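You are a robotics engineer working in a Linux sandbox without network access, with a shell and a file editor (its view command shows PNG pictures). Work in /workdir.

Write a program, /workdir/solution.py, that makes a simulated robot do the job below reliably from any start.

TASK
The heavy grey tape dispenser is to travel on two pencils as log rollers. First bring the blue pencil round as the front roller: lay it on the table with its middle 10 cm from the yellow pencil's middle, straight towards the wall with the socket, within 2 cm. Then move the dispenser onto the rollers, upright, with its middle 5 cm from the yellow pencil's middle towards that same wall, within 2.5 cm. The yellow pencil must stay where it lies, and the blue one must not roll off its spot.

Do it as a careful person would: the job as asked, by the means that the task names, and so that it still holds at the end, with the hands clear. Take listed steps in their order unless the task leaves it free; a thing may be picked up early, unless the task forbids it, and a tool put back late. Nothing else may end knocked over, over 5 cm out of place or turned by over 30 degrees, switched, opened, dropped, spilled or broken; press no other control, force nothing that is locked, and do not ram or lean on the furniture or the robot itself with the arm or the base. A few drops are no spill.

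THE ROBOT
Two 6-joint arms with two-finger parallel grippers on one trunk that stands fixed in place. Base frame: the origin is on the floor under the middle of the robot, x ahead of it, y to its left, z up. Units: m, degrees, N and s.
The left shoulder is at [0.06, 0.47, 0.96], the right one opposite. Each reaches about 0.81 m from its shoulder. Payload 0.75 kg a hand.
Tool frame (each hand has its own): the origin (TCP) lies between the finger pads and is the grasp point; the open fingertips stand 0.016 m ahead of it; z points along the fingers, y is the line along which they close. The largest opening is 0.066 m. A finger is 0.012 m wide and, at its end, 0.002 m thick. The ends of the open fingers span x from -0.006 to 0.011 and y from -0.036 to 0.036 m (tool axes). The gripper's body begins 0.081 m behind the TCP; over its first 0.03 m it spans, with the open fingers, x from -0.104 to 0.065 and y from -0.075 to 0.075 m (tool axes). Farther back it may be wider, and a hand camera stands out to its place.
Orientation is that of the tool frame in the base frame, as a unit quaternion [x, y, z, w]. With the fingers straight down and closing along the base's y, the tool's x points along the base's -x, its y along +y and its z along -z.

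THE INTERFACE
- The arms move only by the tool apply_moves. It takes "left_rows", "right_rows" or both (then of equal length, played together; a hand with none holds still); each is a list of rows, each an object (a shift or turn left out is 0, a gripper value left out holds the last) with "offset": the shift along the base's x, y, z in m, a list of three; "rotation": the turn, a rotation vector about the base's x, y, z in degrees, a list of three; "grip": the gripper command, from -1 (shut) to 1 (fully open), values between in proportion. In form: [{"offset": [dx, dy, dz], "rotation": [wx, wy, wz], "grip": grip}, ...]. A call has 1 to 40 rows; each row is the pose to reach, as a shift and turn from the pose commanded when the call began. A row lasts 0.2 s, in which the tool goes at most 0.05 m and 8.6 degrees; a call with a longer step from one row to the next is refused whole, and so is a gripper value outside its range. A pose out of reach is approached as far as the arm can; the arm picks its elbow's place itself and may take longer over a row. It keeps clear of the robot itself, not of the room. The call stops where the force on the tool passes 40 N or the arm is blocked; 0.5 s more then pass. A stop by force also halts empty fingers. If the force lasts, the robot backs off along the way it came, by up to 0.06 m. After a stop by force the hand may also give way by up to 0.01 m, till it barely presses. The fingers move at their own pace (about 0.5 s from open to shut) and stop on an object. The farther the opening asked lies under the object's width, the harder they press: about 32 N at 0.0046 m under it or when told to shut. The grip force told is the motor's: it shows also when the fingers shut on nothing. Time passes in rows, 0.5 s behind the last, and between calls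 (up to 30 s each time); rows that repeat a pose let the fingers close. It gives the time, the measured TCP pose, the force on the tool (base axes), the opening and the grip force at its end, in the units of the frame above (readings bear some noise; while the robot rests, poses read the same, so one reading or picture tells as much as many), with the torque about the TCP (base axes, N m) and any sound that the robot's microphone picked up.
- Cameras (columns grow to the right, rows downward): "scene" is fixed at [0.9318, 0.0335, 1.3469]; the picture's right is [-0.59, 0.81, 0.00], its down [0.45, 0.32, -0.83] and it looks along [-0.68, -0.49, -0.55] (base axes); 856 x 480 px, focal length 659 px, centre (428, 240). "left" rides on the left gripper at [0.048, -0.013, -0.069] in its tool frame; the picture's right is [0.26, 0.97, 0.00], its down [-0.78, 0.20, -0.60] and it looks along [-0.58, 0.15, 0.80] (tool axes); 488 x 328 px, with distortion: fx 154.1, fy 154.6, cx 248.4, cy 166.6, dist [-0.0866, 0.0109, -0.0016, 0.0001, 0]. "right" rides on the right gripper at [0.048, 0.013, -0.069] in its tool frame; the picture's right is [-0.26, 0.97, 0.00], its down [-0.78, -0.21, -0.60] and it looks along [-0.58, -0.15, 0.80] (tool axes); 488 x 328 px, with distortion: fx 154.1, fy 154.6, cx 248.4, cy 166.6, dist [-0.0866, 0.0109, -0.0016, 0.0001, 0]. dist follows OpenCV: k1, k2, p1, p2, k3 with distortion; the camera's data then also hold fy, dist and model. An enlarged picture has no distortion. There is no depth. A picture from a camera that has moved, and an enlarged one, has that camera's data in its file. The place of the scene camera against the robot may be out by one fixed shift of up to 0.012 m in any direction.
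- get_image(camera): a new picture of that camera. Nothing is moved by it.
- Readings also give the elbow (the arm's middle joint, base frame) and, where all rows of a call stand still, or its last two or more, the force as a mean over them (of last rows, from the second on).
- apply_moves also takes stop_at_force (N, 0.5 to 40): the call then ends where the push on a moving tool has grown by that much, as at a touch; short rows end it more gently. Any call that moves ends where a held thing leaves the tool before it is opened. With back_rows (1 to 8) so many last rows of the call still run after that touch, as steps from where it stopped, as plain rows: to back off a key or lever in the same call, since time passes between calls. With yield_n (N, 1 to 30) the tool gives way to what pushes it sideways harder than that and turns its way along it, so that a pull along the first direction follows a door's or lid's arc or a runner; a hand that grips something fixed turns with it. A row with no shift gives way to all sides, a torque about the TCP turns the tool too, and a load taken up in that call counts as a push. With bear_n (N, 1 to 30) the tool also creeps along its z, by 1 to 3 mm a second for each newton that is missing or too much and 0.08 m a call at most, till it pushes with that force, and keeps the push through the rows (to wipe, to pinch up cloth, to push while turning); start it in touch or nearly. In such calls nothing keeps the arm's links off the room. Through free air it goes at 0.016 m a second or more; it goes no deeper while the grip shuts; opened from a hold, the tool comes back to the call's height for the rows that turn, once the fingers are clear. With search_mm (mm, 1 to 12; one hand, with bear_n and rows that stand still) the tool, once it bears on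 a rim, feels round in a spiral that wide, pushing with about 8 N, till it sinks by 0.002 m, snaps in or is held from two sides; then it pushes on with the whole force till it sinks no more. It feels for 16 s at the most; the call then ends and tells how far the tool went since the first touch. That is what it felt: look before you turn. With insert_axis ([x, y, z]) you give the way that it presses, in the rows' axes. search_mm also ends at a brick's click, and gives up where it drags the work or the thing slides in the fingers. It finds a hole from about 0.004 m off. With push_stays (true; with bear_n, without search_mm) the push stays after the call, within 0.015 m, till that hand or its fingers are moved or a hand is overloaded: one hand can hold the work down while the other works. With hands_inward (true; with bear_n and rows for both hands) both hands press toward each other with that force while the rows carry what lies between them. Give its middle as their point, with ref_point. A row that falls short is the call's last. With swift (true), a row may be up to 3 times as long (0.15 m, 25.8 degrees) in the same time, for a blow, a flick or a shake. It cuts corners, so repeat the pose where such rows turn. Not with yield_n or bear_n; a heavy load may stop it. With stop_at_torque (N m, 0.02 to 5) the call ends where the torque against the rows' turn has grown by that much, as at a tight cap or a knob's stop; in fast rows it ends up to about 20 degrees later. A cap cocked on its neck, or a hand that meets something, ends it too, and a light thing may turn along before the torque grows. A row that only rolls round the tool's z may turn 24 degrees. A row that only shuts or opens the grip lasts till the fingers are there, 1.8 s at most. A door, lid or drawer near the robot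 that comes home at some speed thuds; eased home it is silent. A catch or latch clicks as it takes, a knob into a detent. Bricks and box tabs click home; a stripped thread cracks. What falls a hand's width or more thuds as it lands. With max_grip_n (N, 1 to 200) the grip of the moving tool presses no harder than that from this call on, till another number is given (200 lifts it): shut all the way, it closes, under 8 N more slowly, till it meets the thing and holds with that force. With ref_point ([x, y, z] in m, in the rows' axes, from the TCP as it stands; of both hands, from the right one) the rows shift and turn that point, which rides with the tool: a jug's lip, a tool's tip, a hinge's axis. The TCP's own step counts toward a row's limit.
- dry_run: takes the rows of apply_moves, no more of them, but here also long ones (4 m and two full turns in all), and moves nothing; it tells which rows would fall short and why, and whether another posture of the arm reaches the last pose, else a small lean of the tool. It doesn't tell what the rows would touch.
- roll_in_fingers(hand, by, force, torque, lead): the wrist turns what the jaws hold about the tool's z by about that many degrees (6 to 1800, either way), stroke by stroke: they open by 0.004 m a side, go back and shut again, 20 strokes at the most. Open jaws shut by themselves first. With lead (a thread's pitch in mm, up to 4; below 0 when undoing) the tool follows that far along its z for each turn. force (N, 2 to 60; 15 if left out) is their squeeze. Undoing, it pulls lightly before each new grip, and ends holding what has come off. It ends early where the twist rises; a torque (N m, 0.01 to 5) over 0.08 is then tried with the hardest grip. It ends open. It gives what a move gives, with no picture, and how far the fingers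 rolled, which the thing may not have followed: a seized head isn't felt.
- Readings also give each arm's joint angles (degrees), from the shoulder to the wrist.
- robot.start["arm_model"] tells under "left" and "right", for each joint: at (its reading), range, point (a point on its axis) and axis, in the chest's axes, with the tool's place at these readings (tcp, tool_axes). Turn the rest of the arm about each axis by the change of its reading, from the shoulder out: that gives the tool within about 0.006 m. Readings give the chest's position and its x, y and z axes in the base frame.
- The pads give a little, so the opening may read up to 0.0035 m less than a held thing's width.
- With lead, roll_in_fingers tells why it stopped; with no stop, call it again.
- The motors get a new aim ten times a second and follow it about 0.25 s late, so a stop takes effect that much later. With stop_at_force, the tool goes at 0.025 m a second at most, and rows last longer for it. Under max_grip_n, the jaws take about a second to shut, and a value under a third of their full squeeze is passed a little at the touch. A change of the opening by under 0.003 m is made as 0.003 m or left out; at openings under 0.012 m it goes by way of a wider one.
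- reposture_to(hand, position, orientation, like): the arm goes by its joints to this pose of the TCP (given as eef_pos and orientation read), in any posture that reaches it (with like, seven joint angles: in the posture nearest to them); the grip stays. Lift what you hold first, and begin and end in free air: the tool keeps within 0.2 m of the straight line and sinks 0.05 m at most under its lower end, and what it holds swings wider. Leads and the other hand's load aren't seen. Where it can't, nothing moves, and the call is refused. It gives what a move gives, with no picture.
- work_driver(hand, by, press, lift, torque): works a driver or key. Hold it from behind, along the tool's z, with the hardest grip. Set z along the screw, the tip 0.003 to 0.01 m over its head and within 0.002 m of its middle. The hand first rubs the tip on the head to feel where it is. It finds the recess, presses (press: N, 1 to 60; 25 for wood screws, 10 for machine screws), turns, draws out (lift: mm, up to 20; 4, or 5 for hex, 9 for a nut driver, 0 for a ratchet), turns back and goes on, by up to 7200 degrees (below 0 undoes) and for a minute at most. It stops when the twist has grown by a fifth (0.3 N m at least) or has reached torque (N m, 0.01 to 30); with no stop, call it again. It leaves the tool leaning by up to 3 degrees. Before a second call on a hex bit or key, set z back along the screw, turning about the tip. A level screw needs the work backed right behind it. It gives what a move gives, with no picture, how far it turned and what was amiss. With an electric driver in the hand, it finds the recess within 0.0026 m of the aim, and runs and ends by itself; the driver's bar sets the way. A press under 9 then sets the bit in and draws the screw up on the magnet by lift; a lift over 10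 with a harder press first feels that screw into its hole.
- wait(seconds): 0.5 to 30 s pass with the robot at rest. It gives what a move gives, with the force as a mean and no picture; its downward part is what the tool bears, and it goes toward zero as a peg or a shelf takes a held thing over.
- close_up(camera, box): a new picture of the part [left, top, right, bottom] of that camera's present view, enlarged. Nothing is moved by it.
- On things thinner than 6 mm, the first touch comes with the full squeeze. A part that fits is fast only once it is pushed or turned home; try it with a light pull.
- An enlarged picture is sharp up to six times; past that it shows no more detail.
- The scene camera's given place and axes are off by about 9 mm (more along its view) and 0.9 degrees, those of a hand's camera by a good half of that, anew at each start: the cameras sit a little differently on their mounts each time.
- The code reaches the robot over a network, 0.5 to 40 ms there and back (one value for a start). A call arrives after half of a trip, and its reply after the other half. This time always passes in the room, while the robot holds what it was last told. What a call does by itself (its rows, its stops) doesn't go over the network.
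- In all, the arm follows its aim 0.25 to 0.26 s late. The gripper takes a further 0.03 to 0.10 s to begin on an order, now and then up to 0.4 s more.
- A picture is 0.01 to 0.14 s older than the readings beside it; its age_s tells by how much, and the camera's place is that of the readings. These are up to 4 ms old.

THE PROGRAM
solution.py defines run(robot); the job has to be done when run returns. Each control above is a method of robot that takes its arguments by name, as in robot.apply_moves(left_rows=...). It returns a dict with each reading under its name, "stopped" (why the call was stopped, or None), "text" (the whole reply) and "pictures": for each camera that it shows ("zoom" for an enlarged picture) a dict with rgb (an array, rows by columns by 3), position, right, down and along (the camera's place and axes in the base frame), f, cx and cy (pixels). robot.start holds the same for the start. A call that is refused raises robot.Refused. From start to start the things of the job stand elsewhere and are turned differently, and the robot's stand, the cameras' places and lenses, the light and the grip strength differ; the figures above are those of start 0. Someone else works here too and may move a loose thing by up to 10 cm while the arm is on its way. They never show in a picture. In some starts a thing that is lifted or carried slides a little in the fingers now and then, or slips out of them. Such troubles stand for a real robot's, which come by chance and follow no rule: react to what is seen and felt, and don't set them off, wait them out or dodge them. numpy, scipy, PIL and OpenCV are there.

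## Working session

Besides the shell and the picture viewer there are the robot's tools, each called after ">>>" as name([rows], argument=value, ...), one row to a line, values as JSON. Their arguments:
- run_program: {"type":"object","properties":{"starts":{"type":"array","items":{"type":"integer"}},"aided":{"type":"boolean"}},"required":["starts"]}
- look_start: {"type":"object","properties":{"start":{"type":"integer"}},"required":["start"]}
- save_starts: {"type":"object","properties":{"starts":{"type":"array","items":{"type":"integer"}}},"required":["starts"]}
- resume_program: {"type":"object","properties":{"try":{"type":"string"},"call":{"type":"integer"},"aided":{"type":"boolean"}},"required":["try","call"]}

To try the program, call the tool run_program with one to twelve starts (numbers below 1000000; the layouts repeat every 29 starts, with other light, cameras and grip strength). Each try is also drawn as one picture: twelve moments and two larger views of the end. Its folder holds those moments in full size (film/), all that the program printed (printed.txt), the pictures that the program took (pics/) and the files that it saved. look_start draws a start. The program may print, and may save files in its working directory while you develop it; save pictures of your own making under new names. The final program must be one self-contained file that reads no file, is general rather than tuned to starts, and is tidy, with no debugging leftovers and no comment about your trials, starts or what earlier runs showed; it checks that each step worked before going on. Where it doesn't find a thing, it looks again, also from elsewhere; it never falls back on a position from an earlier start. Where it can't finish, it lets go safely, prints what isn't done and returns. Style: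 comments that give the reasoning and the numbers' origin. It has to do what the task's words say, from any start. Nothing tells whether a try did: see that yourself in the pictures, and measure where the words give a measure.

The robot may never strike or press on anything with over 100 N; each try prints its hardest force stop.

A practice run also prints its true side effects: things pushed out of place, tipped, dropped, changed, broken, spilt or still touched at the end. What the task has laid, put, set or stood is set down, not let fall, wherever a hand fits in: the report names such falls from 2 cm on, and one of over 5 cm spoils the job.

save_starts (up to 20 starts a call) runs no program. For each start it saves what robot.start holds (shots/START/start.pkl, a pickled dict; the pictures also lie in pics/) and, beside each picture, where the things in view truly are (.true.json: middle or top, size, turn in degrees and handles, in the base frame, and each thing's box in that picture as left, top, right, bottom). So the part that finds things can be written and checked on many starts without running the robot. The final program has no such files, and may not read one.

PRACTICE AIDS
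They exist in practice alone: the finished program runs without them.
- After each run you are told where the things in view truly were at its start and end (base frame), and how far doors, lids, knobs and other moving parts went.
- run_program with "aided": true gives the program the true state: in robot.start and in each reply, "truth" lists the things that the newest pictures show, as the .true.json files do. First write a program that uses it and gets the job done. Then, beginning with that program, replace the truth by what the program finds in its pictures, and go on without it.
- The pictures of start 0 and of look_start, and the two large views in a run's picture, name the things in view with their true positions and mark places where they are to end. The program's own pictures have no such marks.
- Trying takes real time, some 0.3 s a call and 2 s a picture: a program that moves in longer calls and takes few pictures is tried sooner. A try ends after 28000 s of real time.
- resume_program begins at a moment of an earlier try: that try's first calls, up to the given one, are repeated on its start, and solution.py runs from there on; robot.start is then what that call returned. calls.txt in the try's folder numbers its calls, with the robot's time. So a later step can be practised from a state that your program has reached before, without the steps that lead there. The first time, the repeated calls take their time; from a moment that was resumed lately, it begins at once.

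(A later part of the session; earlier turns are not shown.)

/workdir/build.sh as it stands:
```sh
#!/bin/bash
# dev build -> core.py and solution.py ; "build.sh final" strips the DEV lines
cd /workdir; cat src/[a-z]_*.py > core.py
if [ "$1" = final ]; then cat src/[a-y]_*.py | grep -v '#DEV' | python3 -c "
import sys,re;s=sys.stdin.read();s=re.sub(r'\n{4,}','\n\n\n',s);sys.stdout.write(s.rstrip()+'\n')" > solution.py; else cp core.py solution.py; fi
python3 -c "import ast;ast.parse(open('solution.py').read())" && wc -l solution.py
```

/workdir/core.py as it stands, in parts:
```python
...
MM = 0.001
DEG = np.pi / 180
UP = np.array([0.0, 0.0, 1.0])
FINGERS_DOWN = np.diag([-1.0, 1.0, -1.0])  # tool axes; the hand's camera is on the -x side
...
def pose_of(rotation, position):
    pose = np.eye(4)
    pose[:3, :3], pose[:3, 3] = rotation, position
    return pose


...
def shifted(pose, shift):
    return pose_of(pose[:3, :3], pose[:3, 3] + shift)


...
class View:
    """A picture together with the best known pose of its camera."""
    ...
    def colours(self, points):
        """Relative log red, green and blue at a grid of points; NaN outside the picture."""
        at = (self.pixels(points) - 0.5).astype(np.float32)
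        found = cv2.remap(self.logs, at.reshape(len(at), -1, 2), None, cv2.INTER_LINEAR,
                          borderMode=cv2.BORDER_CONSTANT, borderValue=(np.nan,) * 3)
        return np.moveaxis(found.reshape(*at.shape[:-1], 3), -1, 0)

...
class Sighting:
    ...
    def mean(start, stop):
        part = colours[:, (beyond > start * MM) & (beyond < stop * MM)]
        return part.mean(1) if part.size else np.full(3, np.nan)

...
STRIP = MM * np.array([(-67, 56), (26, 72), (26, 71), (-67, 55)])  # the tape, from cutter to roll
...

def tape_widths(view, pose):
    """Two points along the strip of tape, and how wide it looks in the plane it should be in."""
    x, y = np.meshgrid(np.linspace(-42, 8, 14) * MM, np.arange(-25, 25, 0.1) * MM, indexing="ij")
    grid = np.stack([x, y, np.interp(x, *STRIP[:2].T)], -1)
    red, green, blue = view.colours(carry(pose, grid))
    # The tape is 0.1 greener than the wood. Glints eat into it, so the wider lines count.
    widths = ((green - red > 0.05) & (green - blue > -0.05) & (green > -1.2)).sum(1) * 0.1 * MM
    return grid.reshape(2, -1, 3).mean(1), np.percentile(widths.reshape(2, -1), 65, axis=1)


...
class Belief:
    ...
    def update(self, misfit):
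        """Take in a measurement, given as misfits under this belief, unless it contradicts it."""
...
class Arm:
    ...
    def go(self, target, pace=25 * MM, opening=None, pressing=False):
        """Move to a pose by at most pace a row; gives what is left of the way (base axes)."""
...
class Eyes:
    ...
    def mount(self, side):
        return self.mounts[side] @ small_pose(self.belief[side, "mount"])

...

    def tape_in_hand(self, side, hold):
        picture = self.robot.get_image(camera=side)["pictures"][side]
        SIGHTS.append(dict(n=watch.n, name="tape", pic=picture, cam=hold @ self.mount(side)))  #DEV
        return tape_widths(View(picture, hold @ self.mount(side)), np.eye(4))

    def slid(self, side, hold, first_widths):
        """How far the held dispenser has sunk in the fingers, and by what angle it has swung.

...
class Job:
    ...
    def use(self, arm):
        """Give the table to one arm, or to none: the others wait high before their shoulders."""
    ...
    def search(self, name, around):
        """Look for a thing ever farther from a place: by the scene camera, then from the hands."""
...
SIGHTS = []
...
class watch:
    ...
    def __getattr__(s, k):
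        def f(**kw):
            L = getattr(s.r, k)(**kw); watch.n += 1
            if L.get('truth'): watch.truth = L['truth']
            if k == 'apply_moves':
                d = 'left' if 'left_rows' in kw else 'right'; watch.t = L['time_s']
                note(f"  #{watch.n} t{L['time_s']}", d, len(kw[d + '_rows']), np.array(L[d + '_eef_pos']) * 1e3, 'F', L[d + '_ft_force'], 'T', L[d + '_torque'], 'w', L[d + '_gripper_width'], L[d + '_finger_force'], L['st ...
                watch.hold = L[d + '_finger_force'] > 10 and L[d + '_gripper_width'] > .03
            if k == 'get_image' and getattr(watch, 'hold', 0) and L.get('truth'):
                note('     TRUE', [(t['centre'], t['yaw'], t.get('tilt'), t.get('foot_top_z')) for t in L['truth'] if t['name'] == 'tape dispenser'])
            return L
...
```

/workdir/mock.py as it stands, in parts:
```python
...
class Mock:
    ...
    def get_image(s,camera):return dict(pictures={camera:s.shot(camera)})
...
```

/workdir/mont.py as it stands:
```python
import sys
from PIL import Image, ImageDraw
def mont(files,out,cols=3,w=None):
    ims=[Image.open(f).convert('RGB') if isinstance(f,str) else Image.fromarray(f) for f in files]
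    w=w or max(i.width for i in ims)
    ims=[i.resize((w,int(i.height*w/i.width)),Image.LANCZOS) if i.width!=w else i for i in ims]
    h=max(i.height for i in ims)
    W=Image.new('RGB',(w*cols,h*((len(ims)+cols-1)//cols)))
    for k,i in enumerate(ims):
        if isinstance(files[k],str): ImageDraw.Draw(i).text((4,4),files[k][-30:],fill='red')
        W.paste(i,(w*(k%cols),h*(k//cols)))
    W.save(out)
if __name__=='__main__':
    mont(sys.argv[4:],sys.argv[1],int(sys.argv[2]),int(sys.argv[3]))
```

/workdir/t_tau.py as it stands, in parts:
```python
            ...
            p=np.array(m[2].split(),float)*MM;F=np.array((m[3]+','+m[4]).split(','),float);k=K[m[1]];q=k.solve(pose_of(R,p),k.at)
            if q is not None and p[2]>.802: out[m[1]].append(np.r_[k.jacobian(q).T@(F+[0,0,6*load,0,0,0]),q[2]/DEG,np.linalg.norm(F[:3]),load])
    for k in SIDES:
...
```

View /workdir/pics/a.png

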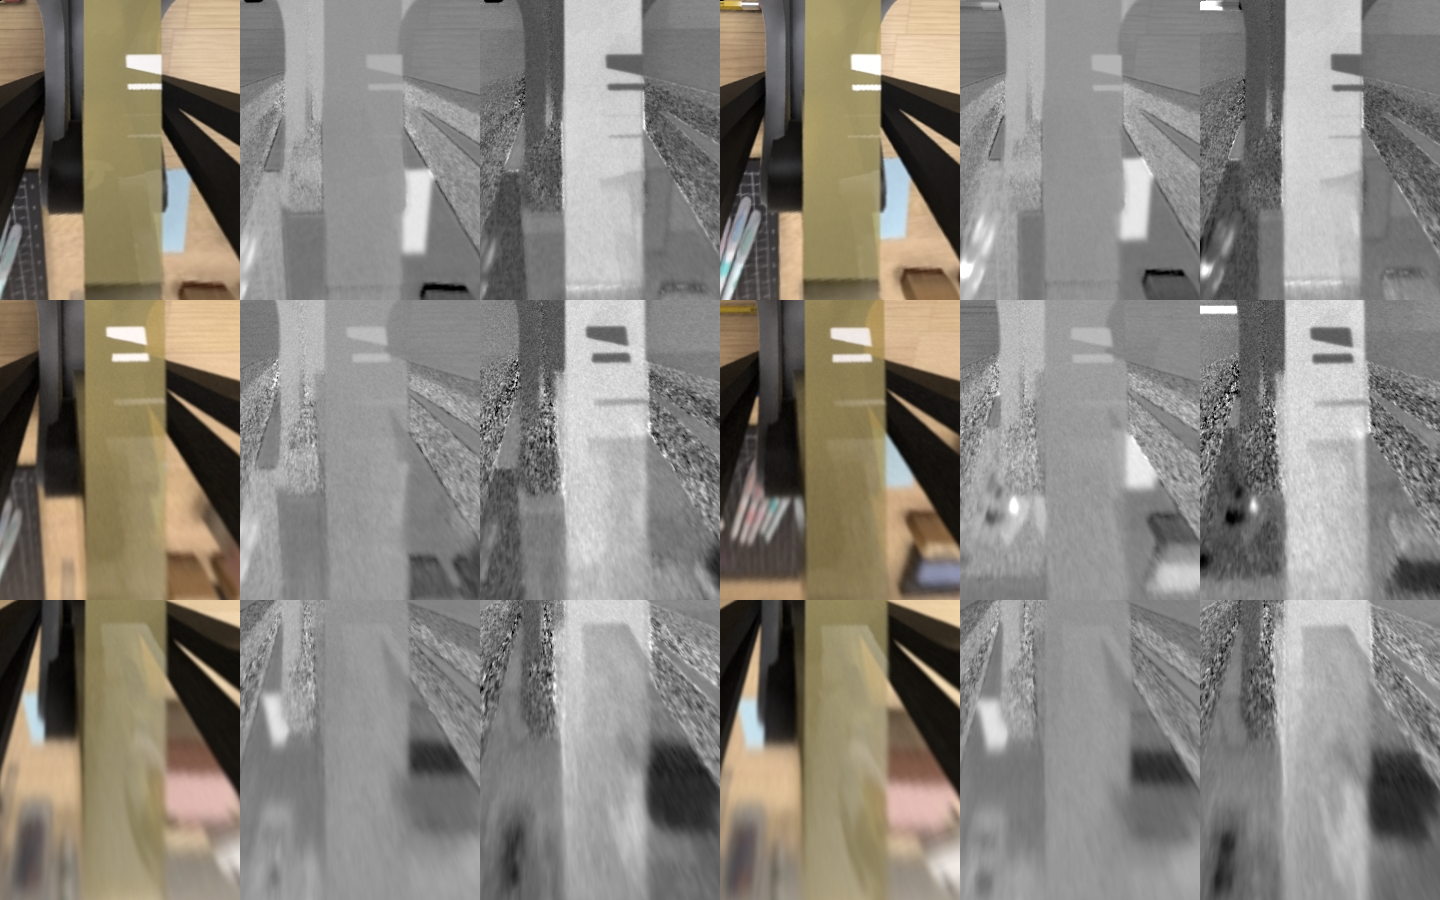

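```bash
cd /workdir && sed -i 's|k.jacobian(q).T@(F+\[0,0,6\*load,0,0,0\])|(lambda t,P,A:np.c_[np.cross(A,P[4]-P),A])(*k.chain(q))@(F+[0,0,6*load,0,0,0])|' t_tau.py && python3 t_tau.py 009_start0 009_start1 009_start2 009_start27; sed -n '620,642p' runs/009_start27/dev.txt | grep -v "^go" | cut -c1-130
```

```text
009_start0 right 0 min [-0.5  -2.6  -0.98 -0.12 -0.4  -0.06] max [-0.09  4.65  1.71  0.06 -0.37  0.01] top [74.6 19.7]
009_start0 right 1 min [-0.6  -2.86 -1.24 -0.12 -0.38 -0.02] max [0.41 5.49 2.23 0.16 0.45 0.06] top [30.9 34. ]
009_start1 left 1 min [-0.69 -3.5  -1.29 -0.11 -0.37 -0.08] max [0.17 4.11 2.4  0.15 0.36 0.06] top [43.2 36.6]
009_start1 right 0 min [-0.19 -2.41 -1.   -0.12 -0.34 -0.08] max [0.15 4.18 2.33 0.1  0.16 0.04] top [47.2 28.2]
009_start2 left 1 min [ -0.99 -12.89  -4.27  -0.51  -0.52  -0.11] max [0.51 5.1  2.22 0.29 1.03 0.14] top [91.3 26.4]
009_start2 right 0 min [-0.54 -2.86 -1.51 -0.09 -0.44 -0.05] max [0.24 3.81 2.22 0.1  0.42 0.08] top [36.3 34. ]
009_start27 left 1 min [-0.83 -3.28 -1.84 -0.16 -0.35 -0.14] max [0.59 4.22 2.11 0.18 0.41 0.15] top [59.5 26.8]
009_start27 right 0 min [-0.26 -2.62  1.46 -0.15 -0.35 -0.09] max [ 0.13  3.97  1.91  0.14 -0.25  0.08] top [57.8 24.6]
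see #347 yellow right 0.03 part [362.7 -86.7 -91.5  -0.   -0.   -0. ] [0.4 0.4 3. ] err [7.7, 5.3, 0.5]
see #348 blue right 0.03 part [460.1 -86.7 -92.2  -0.4   0.    0.3] [2.1 1.9 3. ] err [6.1, 9.3, -0.2]
see #349 dispenser right 0.03 whole [395.5  16.    0.2   0.9  -3.5   0.3] [ 19.3   2.6 124. ] err [5.5, 4.0, 0.2]
  #350 t344.1 right 5 [376.5  18.8 907.4] F [-10.0, -18.9, -2.0] T [0.28, -0.03, 0.1] w 0.066 0.0   
tips right False 0 [ 1.4  0.1  0.9 -0.   0.1 -0.1] [ 19.3   2.6 124. ]
see #352 dispenser right 0.03 whole [395.6  15.9   0.3   1.2  -4.3   0.2] [ 15.6   5.2 119. ] err [5.6, 3.9, 0.3]
  #353 t346.2 right 4 [379.9  17.5 877.3] F [1.1, 3.2, 5.2] T [-0.22, 0.25, -0.02] w 0.066 0.1   
tips right False 0 [ 2.   0.2  0.1  0.1  0.1 -0.1] [ 15.6   5.2 119. ]
see #355 dispenser right 0.03 whole [395.6  15.7   0.3   1.2  -4.8   0.2] [ 12.3   1.8 112. ] err [5.6, 3.7, 0.3]
  #356 t348.4 right 4 [383.2  13.8 845.1] F [-2.4, -3.1, 3.7] T [-0.23, 0.25, -0.03] w 0.066 0.0   
tips right False 0 [ 2.1 -0.1  0.4  0.1  0.1 -0.1] [ 12.3   1.8 112. ]
see #358 dispenser right 0.03 whole [395.5  15.3   0.2   1.2  -5.1   0.2] [ 12.7   3.  100. ] err [5.5, 3.3, 0.2]
  #359 t350.5 right 4 [385.6  15.3 834.8] F [-17.2, -28.5, -0.7] T [0.27, -0.26, 0.01] w 0.066 0.1   
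  #360 t351.6 right 3 [387.3  12.9 828.3] F [2.7, 5.2, 5.3] T [-0.19, 0.26, -0.02] w 0.066 0.1   
  #361 t352.8 right 3 [387.4  11.7 819.6] F [3.1, 5.9, 4.6] T [-0.24, 0.25, -0.09] w 0.066 0.0   
  #362 t353.9 right 3 [387.7  10.7 811.1] F [-2.9, -4.0, 3.4] T [-0.13, 0.01, -0.01] w 0.066 0.1   
```

```bash
cd /workdir
cat core.py > solution.py; cat >> solution.py <<'E'
def run(robot):
    job=Job(robot);job.use(None)
    for side,az,z in(('left',-50,.82),('right',-25,.86)):
        arm=job.arms[side];job.use(arm);d=np.array([np.cos(az*DEG),np.sin(az*DEG),0])
        P=lambda r:pose_of(FINGERS_DOWN,arm.shoulder*[1,1,0]+r*d+UP*z)
        last={}
        rd=arm.read
        def read(L,rd=rd): last.update(L);rd(L)
        arm.read=read
        arm.go(shifted(P(.5),UP*.1));o=side
        for pace,leg in((25,25),(6,12),(3,6)):
            arm.go(P(.52));r=.52;F=[]
            try:
                while r<.598:
                    r=min(r+leg*MM,.599);arm.go(P(r),pace=pace*MM*1.2);F.append((int(arm.angles[2]/DEG),int(np.linalg.norm(last[side+'_ft_force']))))
                o+=f' | ok {F[-3:]}'
            except Setback as e: o+=f' | stop r{r:.3f} {F[-3:]}'
        print(o.replace(', ',','));arm.go(P(.5))
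E
```

```text
(no output)
```

>>> run_program(starts=[0,29,58,87,116,145], aided=true)

```text
start 0: the program ran to its end; ended at 82 s after 58 calls; force stops 0; side effects: none; picture: runs/010_start0/film.png
truly, at the start (base frame, m): pencil middle [0.42, -0.776, 0.764], turned -135.0 degrees; table front strip top [0.392, -0.704, 0.76], turned -135.0 degrees; tape dispenser middle [0.689, -0.421, 0.796], turned -45.0 degrees; pencil middle [0.507, -0.575, 0.764], turned -135.0 degrees
truly, at the end (base frame, m): pencil middle [0.42, -0.776, 0.764], turned -135.0 degrees; table front strip top [0.392, -0.704, 0.76], turned -135.0 degrees; tape dispenser middle [0.689, -0.421, 0.796], turned -45.0 degrees; pencil middle [0.507, -0.575, 0.764], turned -135.0 degrees; water brush middle [0.563, -0.801, 0.772], turned 102.0 degrees; pen cap middle [0.669, -0.739, 0.771], turned -148.0 degrees; brush head middle [0.63, -0.812, 0.772], turned 106.0 degrees; pen cap middle [0.684, -0.739, 0.771], turned 29.0 degrees; pen cap middle [0.694, -0.7, 0.771], turned -150.0 degrees; pen cap middle [0.696, -0.732, 0.771], turned -140.0 degrees; pen cap middle [0.712, -0.707, 0.771], turned 27.0 degrees; melon brush pen middle [0.697, -0.787, 0.77], turned -148.0 degrees; harbour brush pen middle [0.72, -0.749, 0.77], turned -150.0 degrees; flamingo card middle [0.651, -0.86, 0.765], its own corners [[0.631, -0.794, 0.765], [0.581, -0.859, 0.765], [0.671, -0.927, 0.765], [0.721, -0.862, 0.765]], 100% lying open; rosehip brush pen middle [0.712, -0.786, 0.77], turned 29.0 degrees; foxglove brush pen middle [0.723, -0.78, 0.77], turned -140.0 degrees
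left | ok [(48,30),(29,35),(24,22)] | ok [(41,33),(31,35),(28,34)] | ok [(37,34),(33,35),(22,30)]
right | stop r0.599 [(58,24),(45,28),(24,29)] | stop r0.599 [(46,28),(39,31),(25,30)] | stop r0.598 [(38,28),(33,33),(25,31)]

start 29: the program ran to its end; ended at 81 s after 58 calls; force stops 0; side effects: none; picture: runs/010_start29/film.png
truly, at the start (base frame, m): pencil middle [0.42, -0.776, 0.764], turned -135.0 degrees; table front strip top [0.392, -0.704, 0.76], turned -135.0 degrees; tape dispenser middle [0.689, -0.421, 0.796], turned -45.0 degrees; pencil middle [0.507, -0.575, 0.764], turned -135.0 degrees
truly, at the end (base frame, m): pencil middle [0.42, -0.776, 0.764], turned -135.0 degrees; tape dispenser middle [0.689, -0.421, 0.796], turned -45.0 degrees; pencil middle [0.507, -0.575, 0.764], turned -135.0 degrees; water brush middle [0.563, -0.801, 0.772], turned 102.0 degrees; pen cap middle [0.669, -0.739, 0.771], turned -148.0 degrees; brush head middle [0.63, -0.812, 0.772], turned 106.0 degrees; pen cap middle [0.684, -0.739, 0.771], turned 29.0 degrees; pen cap middle [0.694, -0.7, 0.771], turned -150.0 degrees; pen cap middle [0.696, -0.732, 0.771], turned -140.0 degrees; pen cap middle [0.712, -0.707, 0.771], turned 27.0 degrees; melon brush pen middle [0.697, -0.787, 0.77], turned -148.0 degrees; harbour brush pen middle [0.72, -0.749, 0.77], turned -150.0 degrees; flamingo card middle [0.651, -0.86, 0.765], its own corners [[0.631, -0.794, 0.765], [0.581, -0.859, 0.765], [0.671, -0.927, 0.765], [0.721, -0.862, 0.765]], 100% lying open; rosehip brush pen middle [0.712, -0.786, 0.77], turned 29.0 degrees; foxglove brush pen middle [0.723, -0.78, 0.77], turned -140.0 degrees; lagoon brush pen middle [0.738, -0.755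, 0.77], turned 27.0 degrees
left | ok [(48,30),(28,34),(26,34)] | ok [(41,34),(32,20),(26,34)] | ok [(38,34),(33,35),(26,34)]
right | stop r0.599 [(59,24),(44,28),(22,25)] | stop r0.599 [(45,28),(38,31),(24,29)] | stop r0.598 [(39,32),(31,32),(24,29)]

start 58: the program ran to its end; ended at 81 s after 58 calls; force stops 0; side effects: none; picture: runs/010_start58/film.png
truly, at the start (base frame, m): pencil middle [0.42, -0.776, 0.764], turned -135.0 degrees; table front strip top [0.392, -0.704, 0.76], turned -135.0 degrees; tape dispenser middle [0.689, -0.421, 0.796], turned -45.0 degrees; pencil middle [0.507, -0.575, 0.764], turned -135.0 degrees
truly, at the end (base frame, m): pencil middle [0.42, -0.776, 0.764], turned -135.0 degrees; table front strip top [0.392, -0.704, 0.76], turned -135.0 degrees; tape dispenser middle [0.689, -0.421, 0.796], turned -45.0 degrees; pencil middle [0.507, -0.575, 0.764], turned -135.0 degrees; water brush middle [0.563, -0.801, 0.772], turned 102.0 degrees; pen cap middle [0.669, -0.739, 0.771], turned -148.0 degrees; brush head middle [0.63, -0.812, 0.772], turned 106.0 degrees; pen cap middle [0.684, -0.739, 0.771], turned 29.0 degrees; pen cap middle [0.694, -0.7, 0.771], turned -150.0 degrees; pen cap middle [0.696, -0.732, 0.771], turned -140.0 degrees; pen cap middle [0.712, -0.707, 0.771], turned 27.0 degrees; melon brush pen middle [0.697, -0.787, 0.77], turned -148.0 degrees; harbour brush pen middle [0.72, -0.749, 0.77], turned -150.0 degrees; flamingo card middle [0.651, -0.86, 0.765], its own corners [[0.631, -0.794, 0.765], [0.581, -0.859, 0.765], [0.671, -0.927, 0.765], [0.721, -0.862, 0.765]], 100% lying open; rosehip brush pen middle [0.712, -0.786, 0.77], turned 29.0 degrees; foxglove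 brush pen middle [0.723, -0.78, 0.77], turned -140.0 degrees
left | ok [(48,30),(28,35),(24,30)] | ok [(42,32),(33,35),(24,32)] | ok [(38,34),(33,36),(23,14)]
right | stop r0.599 [(59,23),(45,29),(22,26)] | stop r0.599 [(46,27),(39,31),(24,29)] | stop r0.598 [(38,31),(33,33),(29,33)]

start 87: the program ran to its end; ended at 81 s after 58 calls; force stops 0; side effects: none; picture: runs/010_start87/film.png
truly, at the start (base frame, m): pencil middle [0.42, -0.776, 0.764], turned -135.0 degrees; table front strip top [0.392, -0.704, 0.76], turned -135.0 degrees; tape dispenser middle [0.689, -0.421, 0.796], turned -45.0 degrees; pencil middle [0.507, -0.575, 0.764], turned -135.0 degrees
truly, at the end (base frame, m): pencil middle [0.42, -0.776, 0.764], turned -135.0 degrees; table front strip top [0.392, -0.704, 0.76], turned -135.0 degrees; tape dispenser middle [0.689, -0.421, 0.796], turned -45.0 degrees; pencil middle [0.507, -0.575, 0.764], turned -135.0 degrees; water brush middle [0.563, -0.801, 0.772], turned 102.0 degrees; pen cap middle [0.669, -0.739, 0.771], turned -148.0 degrees; brush head middle [0.63, -0.812, 0.772], turned 106.0 degrees; pen cap middle [0.684, -0.739, 0.771], turned 29.0 degrees; pen cap middle [0.694, -0.7, 0.771], turned -150.0 degrees; pen cap middle [0.696, -0.732, 0.771], turned -140.0 degrees; pen cap middle [0.712, -0.707, 0.771], turned 27.0 degrees; melon brush pen middle [0.697, -0.787, 0.77], turned -148.0 degrees; harbour brush pen middle [0.72, -0.749, 0.77], turned -150.0 degrees; flamingo card middle [0.651, -0.86, 0.765], its own corners [[0.631, -0.794, 0.765], [0.581, -0.859, 0.765], [0.671, -0.927, 0.765], [0.721, -0.862, 0.765]], 100% lying open; rosehip brush pen middle [0.712, -0.786, 0.77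], turned 29.0 degrees; foxglove brush pen middle [0.723, -0.78, 0.77], turned -140.0 degrees
left | ok [(49,30),(26,32),(23,32)] | ok [(43,33),(31,36),(24,31)] | ok [(38,35),(32,35),(24,32)]
right | stop r0.599 [(59,23),(44,29),(20,24)] | stop r0.599 [(47,28),(38,32),(24,30)] | stop r0.598 [(38,31),(34,29),(24,31)]

start 116: the program ran to its end; ended at 81 s after 58 calls; force stops 0; side effects: none; picture: runs/010_start116/film.png
truly, at the start (base frame, m): pencil middle [0.42, -0.776, 0.764], turned -135.0 degrees; table front strip top [0.392, -0.704, 0.76], turned -135.0 degrees; tape dispenser middle [0.689, -0.421, 0.796], turned -45.0 degrees; pencil middle [0.507, -0.575, 0.764], turned -135.0 degrees
truly, at the end (base frame, m): pencil middle [0.42, -0.776, 0.764], turned -135.0 degrees; tape dispenser middle [0.689, -0.421, 0.796], turned -45.0 degrees; pencil middle [0.507, -0.575, 0.764], turned -135.0 degrees; water brush middle [0.563, -0.801, 0.772], turned 102.0 degrees; pen cap middle [0.669, -0.739, 0.771], turned -148.0 degrees; brush head middle [0.63, -0.812, 0.772], turned 106.0 degrees; pen cap middle [0.684, -0.739, 0.771], turned 29.0 degrees; pen cap middle [0.694, -0.7, 0.771], turned -150.0 degrees; pen cap middle [0.696, -0.732, 0.771], turned -140.0 degrees; pen cap middle [0.712, -0.707, 0.771], turned 27.0 degrees; melon brush pen middle [0.697, -0.787, 0.77], turned -148.0 degrees; harbour brush pen middle [0.72, -0.749, 0.77], turned -150.0 degrees; flamingo card middle [0.651, -0.86, 0.765], its own corners [[0.631, -0.794, 0.765], [0.581, -0.859, 0.765], [0.671, -0.927, 0.765], [0.721, -0.862, 0.765]], 100% lying open; rosehip brush pen middle [0.712, -0.786, 0.77], turned 29.0 degrees; foxglove brush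 pen middle [0.723, -0.78, 0.77], turned -140.0 degrees; lagoon brush pen middle [0.738, -0.755, 0.77], turned 27.0 degrees
left | ok [(49,18),(29,35),(23,31)] | ok [(43,33),(31,36),(23,21)] | ok [(38,34),(33,35),(24,32)]
right | stop r0.599 [(59,23),(44,26),(21,27)] | stop r0.599 [(46,29),(39,31),(27,31)] | stop r0.598 [(38,32),(34,32),(25,30)]

start 145: the program ran to its end; ended at 81 s after 58 calls; force stops 0; side effects: none; picture: runs/010_start145/film.png
truly, at the start (base frame, m): pencil middle [0.42, -0.776, 0.764], turned -135.0 degrees; table front strip top [0.392, -0.704, 0.76], turned -135.0 degrees; tape dispenser middle [0.689, -0.421, 0.796], turned -45.0 degrees; pencil middle [0.507, -0.575, 0.764], turned -135.0 degrees
truly, at the end (base frame, m): pencil middle [0.42, -0.776, 0.764], turned -135.0 degrees; table front strip top [0.392, -0.704, 0.76], turned -135.0 degrees; tape dispenser middle [0.689, -0.421, 0.796], turned -45.0 degrees; pencil middle [0.507, -0.575, 0.764], turned -135.0 degrees; water brush middle [0.563, -0.801, 0.772], turned 102.0 degrees; pen cap middle [0.669, -0.739, 0.771], turned -148.0 degrees; brush head middle [0.63, -0.812, 0.772], turned 106.0 degrees; pen cap middle [0.684, -0.739, 0.771], turned 29.0 degrees; pen cap middle [0.694, -0.7, 0.771], turned -150.0 degrees; pen cap middle [0.696, -0.732, 0.771], turned -140.0 degrees; pen cap middle [0.712, -0.707, 0.771], turned 27.0 degrees; melon brush pen middle [0.697, -0.787, 0.77], turned -148.0 degrees; harbour brush pen middle [0.72, -0.749, 0.77], turned -150.0 degrees; flamingo card middle [0.651, -0.86, 0.765], its own corners [[0.631, -0.794, 0.765], [0.581, -0.859, 0.765], [0.671, -0.927, 0.765], [0.721, -0.862, 0.765]],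 100% lying open; rosehip brush pen middle [0.712, -0.786, 0.77], turned 29.0 degrees; foxglove brush pen middle [0.723, -0.78, 0.77], turned -140.0 degrees
left | ok [(49,30),(28,34),(23,31)] | ok [(42,33),(32,36),(23,30)] | ok [(37,21),(33,35),(24,33)]
right | stop r0.599 [(58,24),(45,28),(20,24)] | stop r0.599 [(46,4),(39,31),(26,31)] | stop r0.598 [(37,4),(31,32),(28,32)]
```

```bash
cd /workdir
python3 - <<'E'
def sub(f,a,b,n=1):
    s=open(f).read(); assert a in s,(f,a); open(f,'w').write(s.replace(a,b,n))
def cut(f,a,b,new):
    s=open(f).read();i=s.index(a);j=s.index(b,i) if b else len(s);open(f,'w').write(s[:i]+new+s[j:])
cut('src/d_disp.py','def tape_widths',None,'''def tape_line(view):
    """Height at the middle, and slope, of the strip of tape under a holding hand's camera.

    The view is posed in the frame that the dispenser should have. The strip is 19 mm wide and
    only 2 or 3 cm from the lens, so its width in the picture is a fine gauge of its distance.
    """
    lens, step = view.pose[:3, 3], 0.2 * MM
    x, y = np.meshgrid(lens[0] + np.linspace(15, 50, 36) * MM, np.arange(-30 * MM, 30 * MM, step),
                       indexing="ij")
    grid = np.stack([x, y, np.polyval(np.polyfit(*STRIP[:2].T, 1), x)], -1)
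    red, green, blue = view.colours(grid)
    olive = np.where(green > -1.2, 2 * green - red - blue, 0)  # tape 0.15 to 0.3, wood 0, grey less
    tape = np.clip((olive - max(0.1, 0.55 * np.percentile(olive, 88))) / 0.04, -1, 1).cumsum(1)
    # The two straight lines, from column to column, that have the most tape between them.
    near, slant = np.mgrid[:x.shape[1], -30:31].reshape(2, -1, 1)
    lines = np.clip(np.round(near + slant * np.linspace(0, 1, len(x))), 0, x.shape[1] - 1).astype(int)
    sums = tape[np.arange(len(x)), lines].mean(1)
    right = (sums - np.minimum.accumulate(sums)).argmax()
    widths = (lines[right] - lines[sums[:right + 1].argmin()])[[0, -1]] * step
    if widths.min() < 5 * MM:
        return None
    ends = lens + (grid[[0, -1], 0] - lens) * (19 * MM / widths)[:, None]
    slope, height = np.polyfit(ends[:, 0], ends[:, 2], 1)
    return np.array([height, np.arctan(slope)])


''')
cut('src/i_eyes.py','    def tape_in_hand',None,'''    def tape_in_hand(self, side, hold):
        picture = self.robot.get_image(camera=side)["pictures"][side]
        SIGHTS.append(dict(n=watch.n, name="tape", pic=picture, cam=hold @ self.mount(side)))  #DEV
        return tape_line(View(picture, hold @ self.mount(side)))


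''')
E
./build.sh; cat > t_tape.py <<'E'
from core import *;import pickle,sys,itertools
for r in sys.argv[1:]:
    S=[s for s in pickle.load(open(f'runs/{r}/sights.pkl','rb')) if s['name']=='tape']
    for k,(c,G) in enumerate(itertools.groupby(S,key=lambda s:s['cam'].round(4).tobytes())):
        a=[tape_line(View(s['pic'],s['cam'])) for s in G];a=np.array([[np.nan]*2 if x is None else x for x in a])/[MM,DEG]
        if len(a)>3:print(r,len(a),a[0].round(1),'dz',(a-a[0])[1:,0].round(1),'max swing',np.abs(a-a[0])[:,1].max().round(1))
E
python3 t_tape.py 009_start1 009_start2 009_start27
```

```text
1247 solution.py
009_start1 17 [70.8 11. ] dz [-0.3 -1.  -0.3 -0.8 -1.  -0.9 -0.8 -0.3 -1.  -0.6 -0.8 -1.3 -0.6 -1.   0.2 -0.6] max swing 2.5
009_start2 5 [67.4  7.3] dz [0.5 0.5 0.5 0.5] max swing 2.0
009_start2 4 [68.9  7.4] dz [0.3 0.2 0.2] max swing 1.9
009_start2 4 [68.5  9.3] dz [-0.   0.2 -0.3] max swing 1.6
009_start27 4 [70.3 10.9] dz [-4.8 -9.3 -9.5] max swing 8.3
009_start27 11 [71.8 12.4] dz [ -9.6 -10.8 -10.8 -10.5 -10.  -10.2 -10.2 -10.5  -9.5  -6.1] max swing 9.8
009_start27 9 [74.5 14.2] dz [ -3.1  -9.  -12.3  -3.1 -11.5  -1.8  -3.1  -4.2] max swing 11.5
009_start27 5 [77.8 19.9] dz [-1.6 -1.6 -3.2 -3.2] max swing 4.9
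```

```bash
cd /workdir && sed -n '350,392p' runs/009_start27/dev.txt | grep TRUE | cut -c1-80 | head -5; cat > t_x.py <<'E'
from core import *;import pickle,itertools
from mont import mont
S=[s for s in pickle.load(open('runs/009_start27/sights.pkl','rb')) if s['name']=='tape']
G=[list(g) for c,g in itertools.groupby(S,key=lambda s:s['cam'].round(4).tobytes())];G=[g for g in G if len(g)==11][0];ims=[]
for s in (G[0],G[4]):
    v=View(s['pic'],s['cam']);print(v.pose[:3,3])
    x,y=np.meshgrid(v.pose[0,3]+np.arange(0,65.6,.2)*MM,np.arange(-30,30,.2)*MM,indexing='ij')
    g=np.stack([x,y,np.polyval(np.polyfit(*STRIP[:2].T,1),x)],-1);R,Gr,B=np.nan_to_num(v.colours(g))
    f=lambda a:np.repeat(np.uint8(np.clip(a*500+100,0,255))[...,None],3,2)
    ims.append(np.hstack([s['pic']['rgb'],f(2*Gr-R-B)[:328]]))
mont(ims,'pics/a.png',2,700)
E
python3 t_x.py
```

```text
     TRUE [([0.342, 0.162, 0.796], 1.0, 0, [0.76, 0.832])]
     TRUE [([0.339, 0.165, 0.817], 2.0, 1, [0.78, 0.854])]
     TRUE [([0.344, 0.161, 0.825], 1.0, 1, [0.787, 0.863])]
     TRUE [([0.344, 0.151, 0.829], 1.0, 1, [0.792, 0.867])]
     TRUE [([0.348, 0.14, 0.822], 1.0, 1, [0.785, 0.859])]
[-0.076 -0.013  0.078]
[-0.076 -0.013  0.078]
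```

View /workdir/pics/a.png

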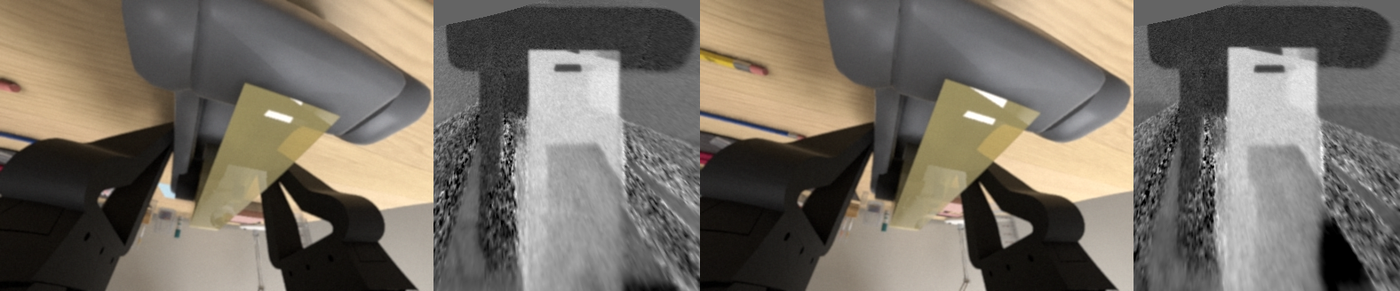

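```bash
cd /workdir && for v in 'np.clip((olive - 0.08) / 0.04, -1, 1)' 'np.clip((olive - np.maximum(0.06, 0.45 * np.percentile(olive, 80, axis=1, keepdims=True))) / 0.03, -1, 1)' 'np.clip(np.minimum(olive - 0.05, np.nan_to_num(green - red) - 0.03) / 0.02, -1, 1)'; do python3 - "$v" <<'E'
import sys,re
s=open('src/d_disp.py').read();s=re.sub(r'    tape = np.clip.*\n',lambda m:'    tape = '+sys.argv[1]+'.cumsum(1)\n',s);open('src/d_disp.py','w').write(s)
E
./build.sh >/dev/null; python3 t_tape.py 009_start1 009_start2 009_start27 | python3 -c "
import sys,re,numpy as np
print([(float(np.abs(np.array(re.search(r'dz \[(.*?)\]',l)[1].split(),float)).max()),float(l.split()[-1])) for l in sys.stdin])"; done
```

```text
[(0.3, 0.7), (0.5, 2.0), (0.3, 1.0), (0.3, 0.5), (3.4, 2.2), (4.2, 3.5), (3.6, 2.6), (4.0, 5.5)]
[(0.7, 1.9), (0.5, 2.0), (0.3, 1.0), (0.6, 1.6), (0.9, 1.0), (2.2, 1.5), (5.1, 4.4), (0.7, 0.8)]
[(1.3, 4.6), (0.6, 1.5), (0.3, 1.0), (0.3, 1.0), (4.4, 7.0), (6.0, 9.1), (1.7, 2.9), (6.7, 8.8)]
```

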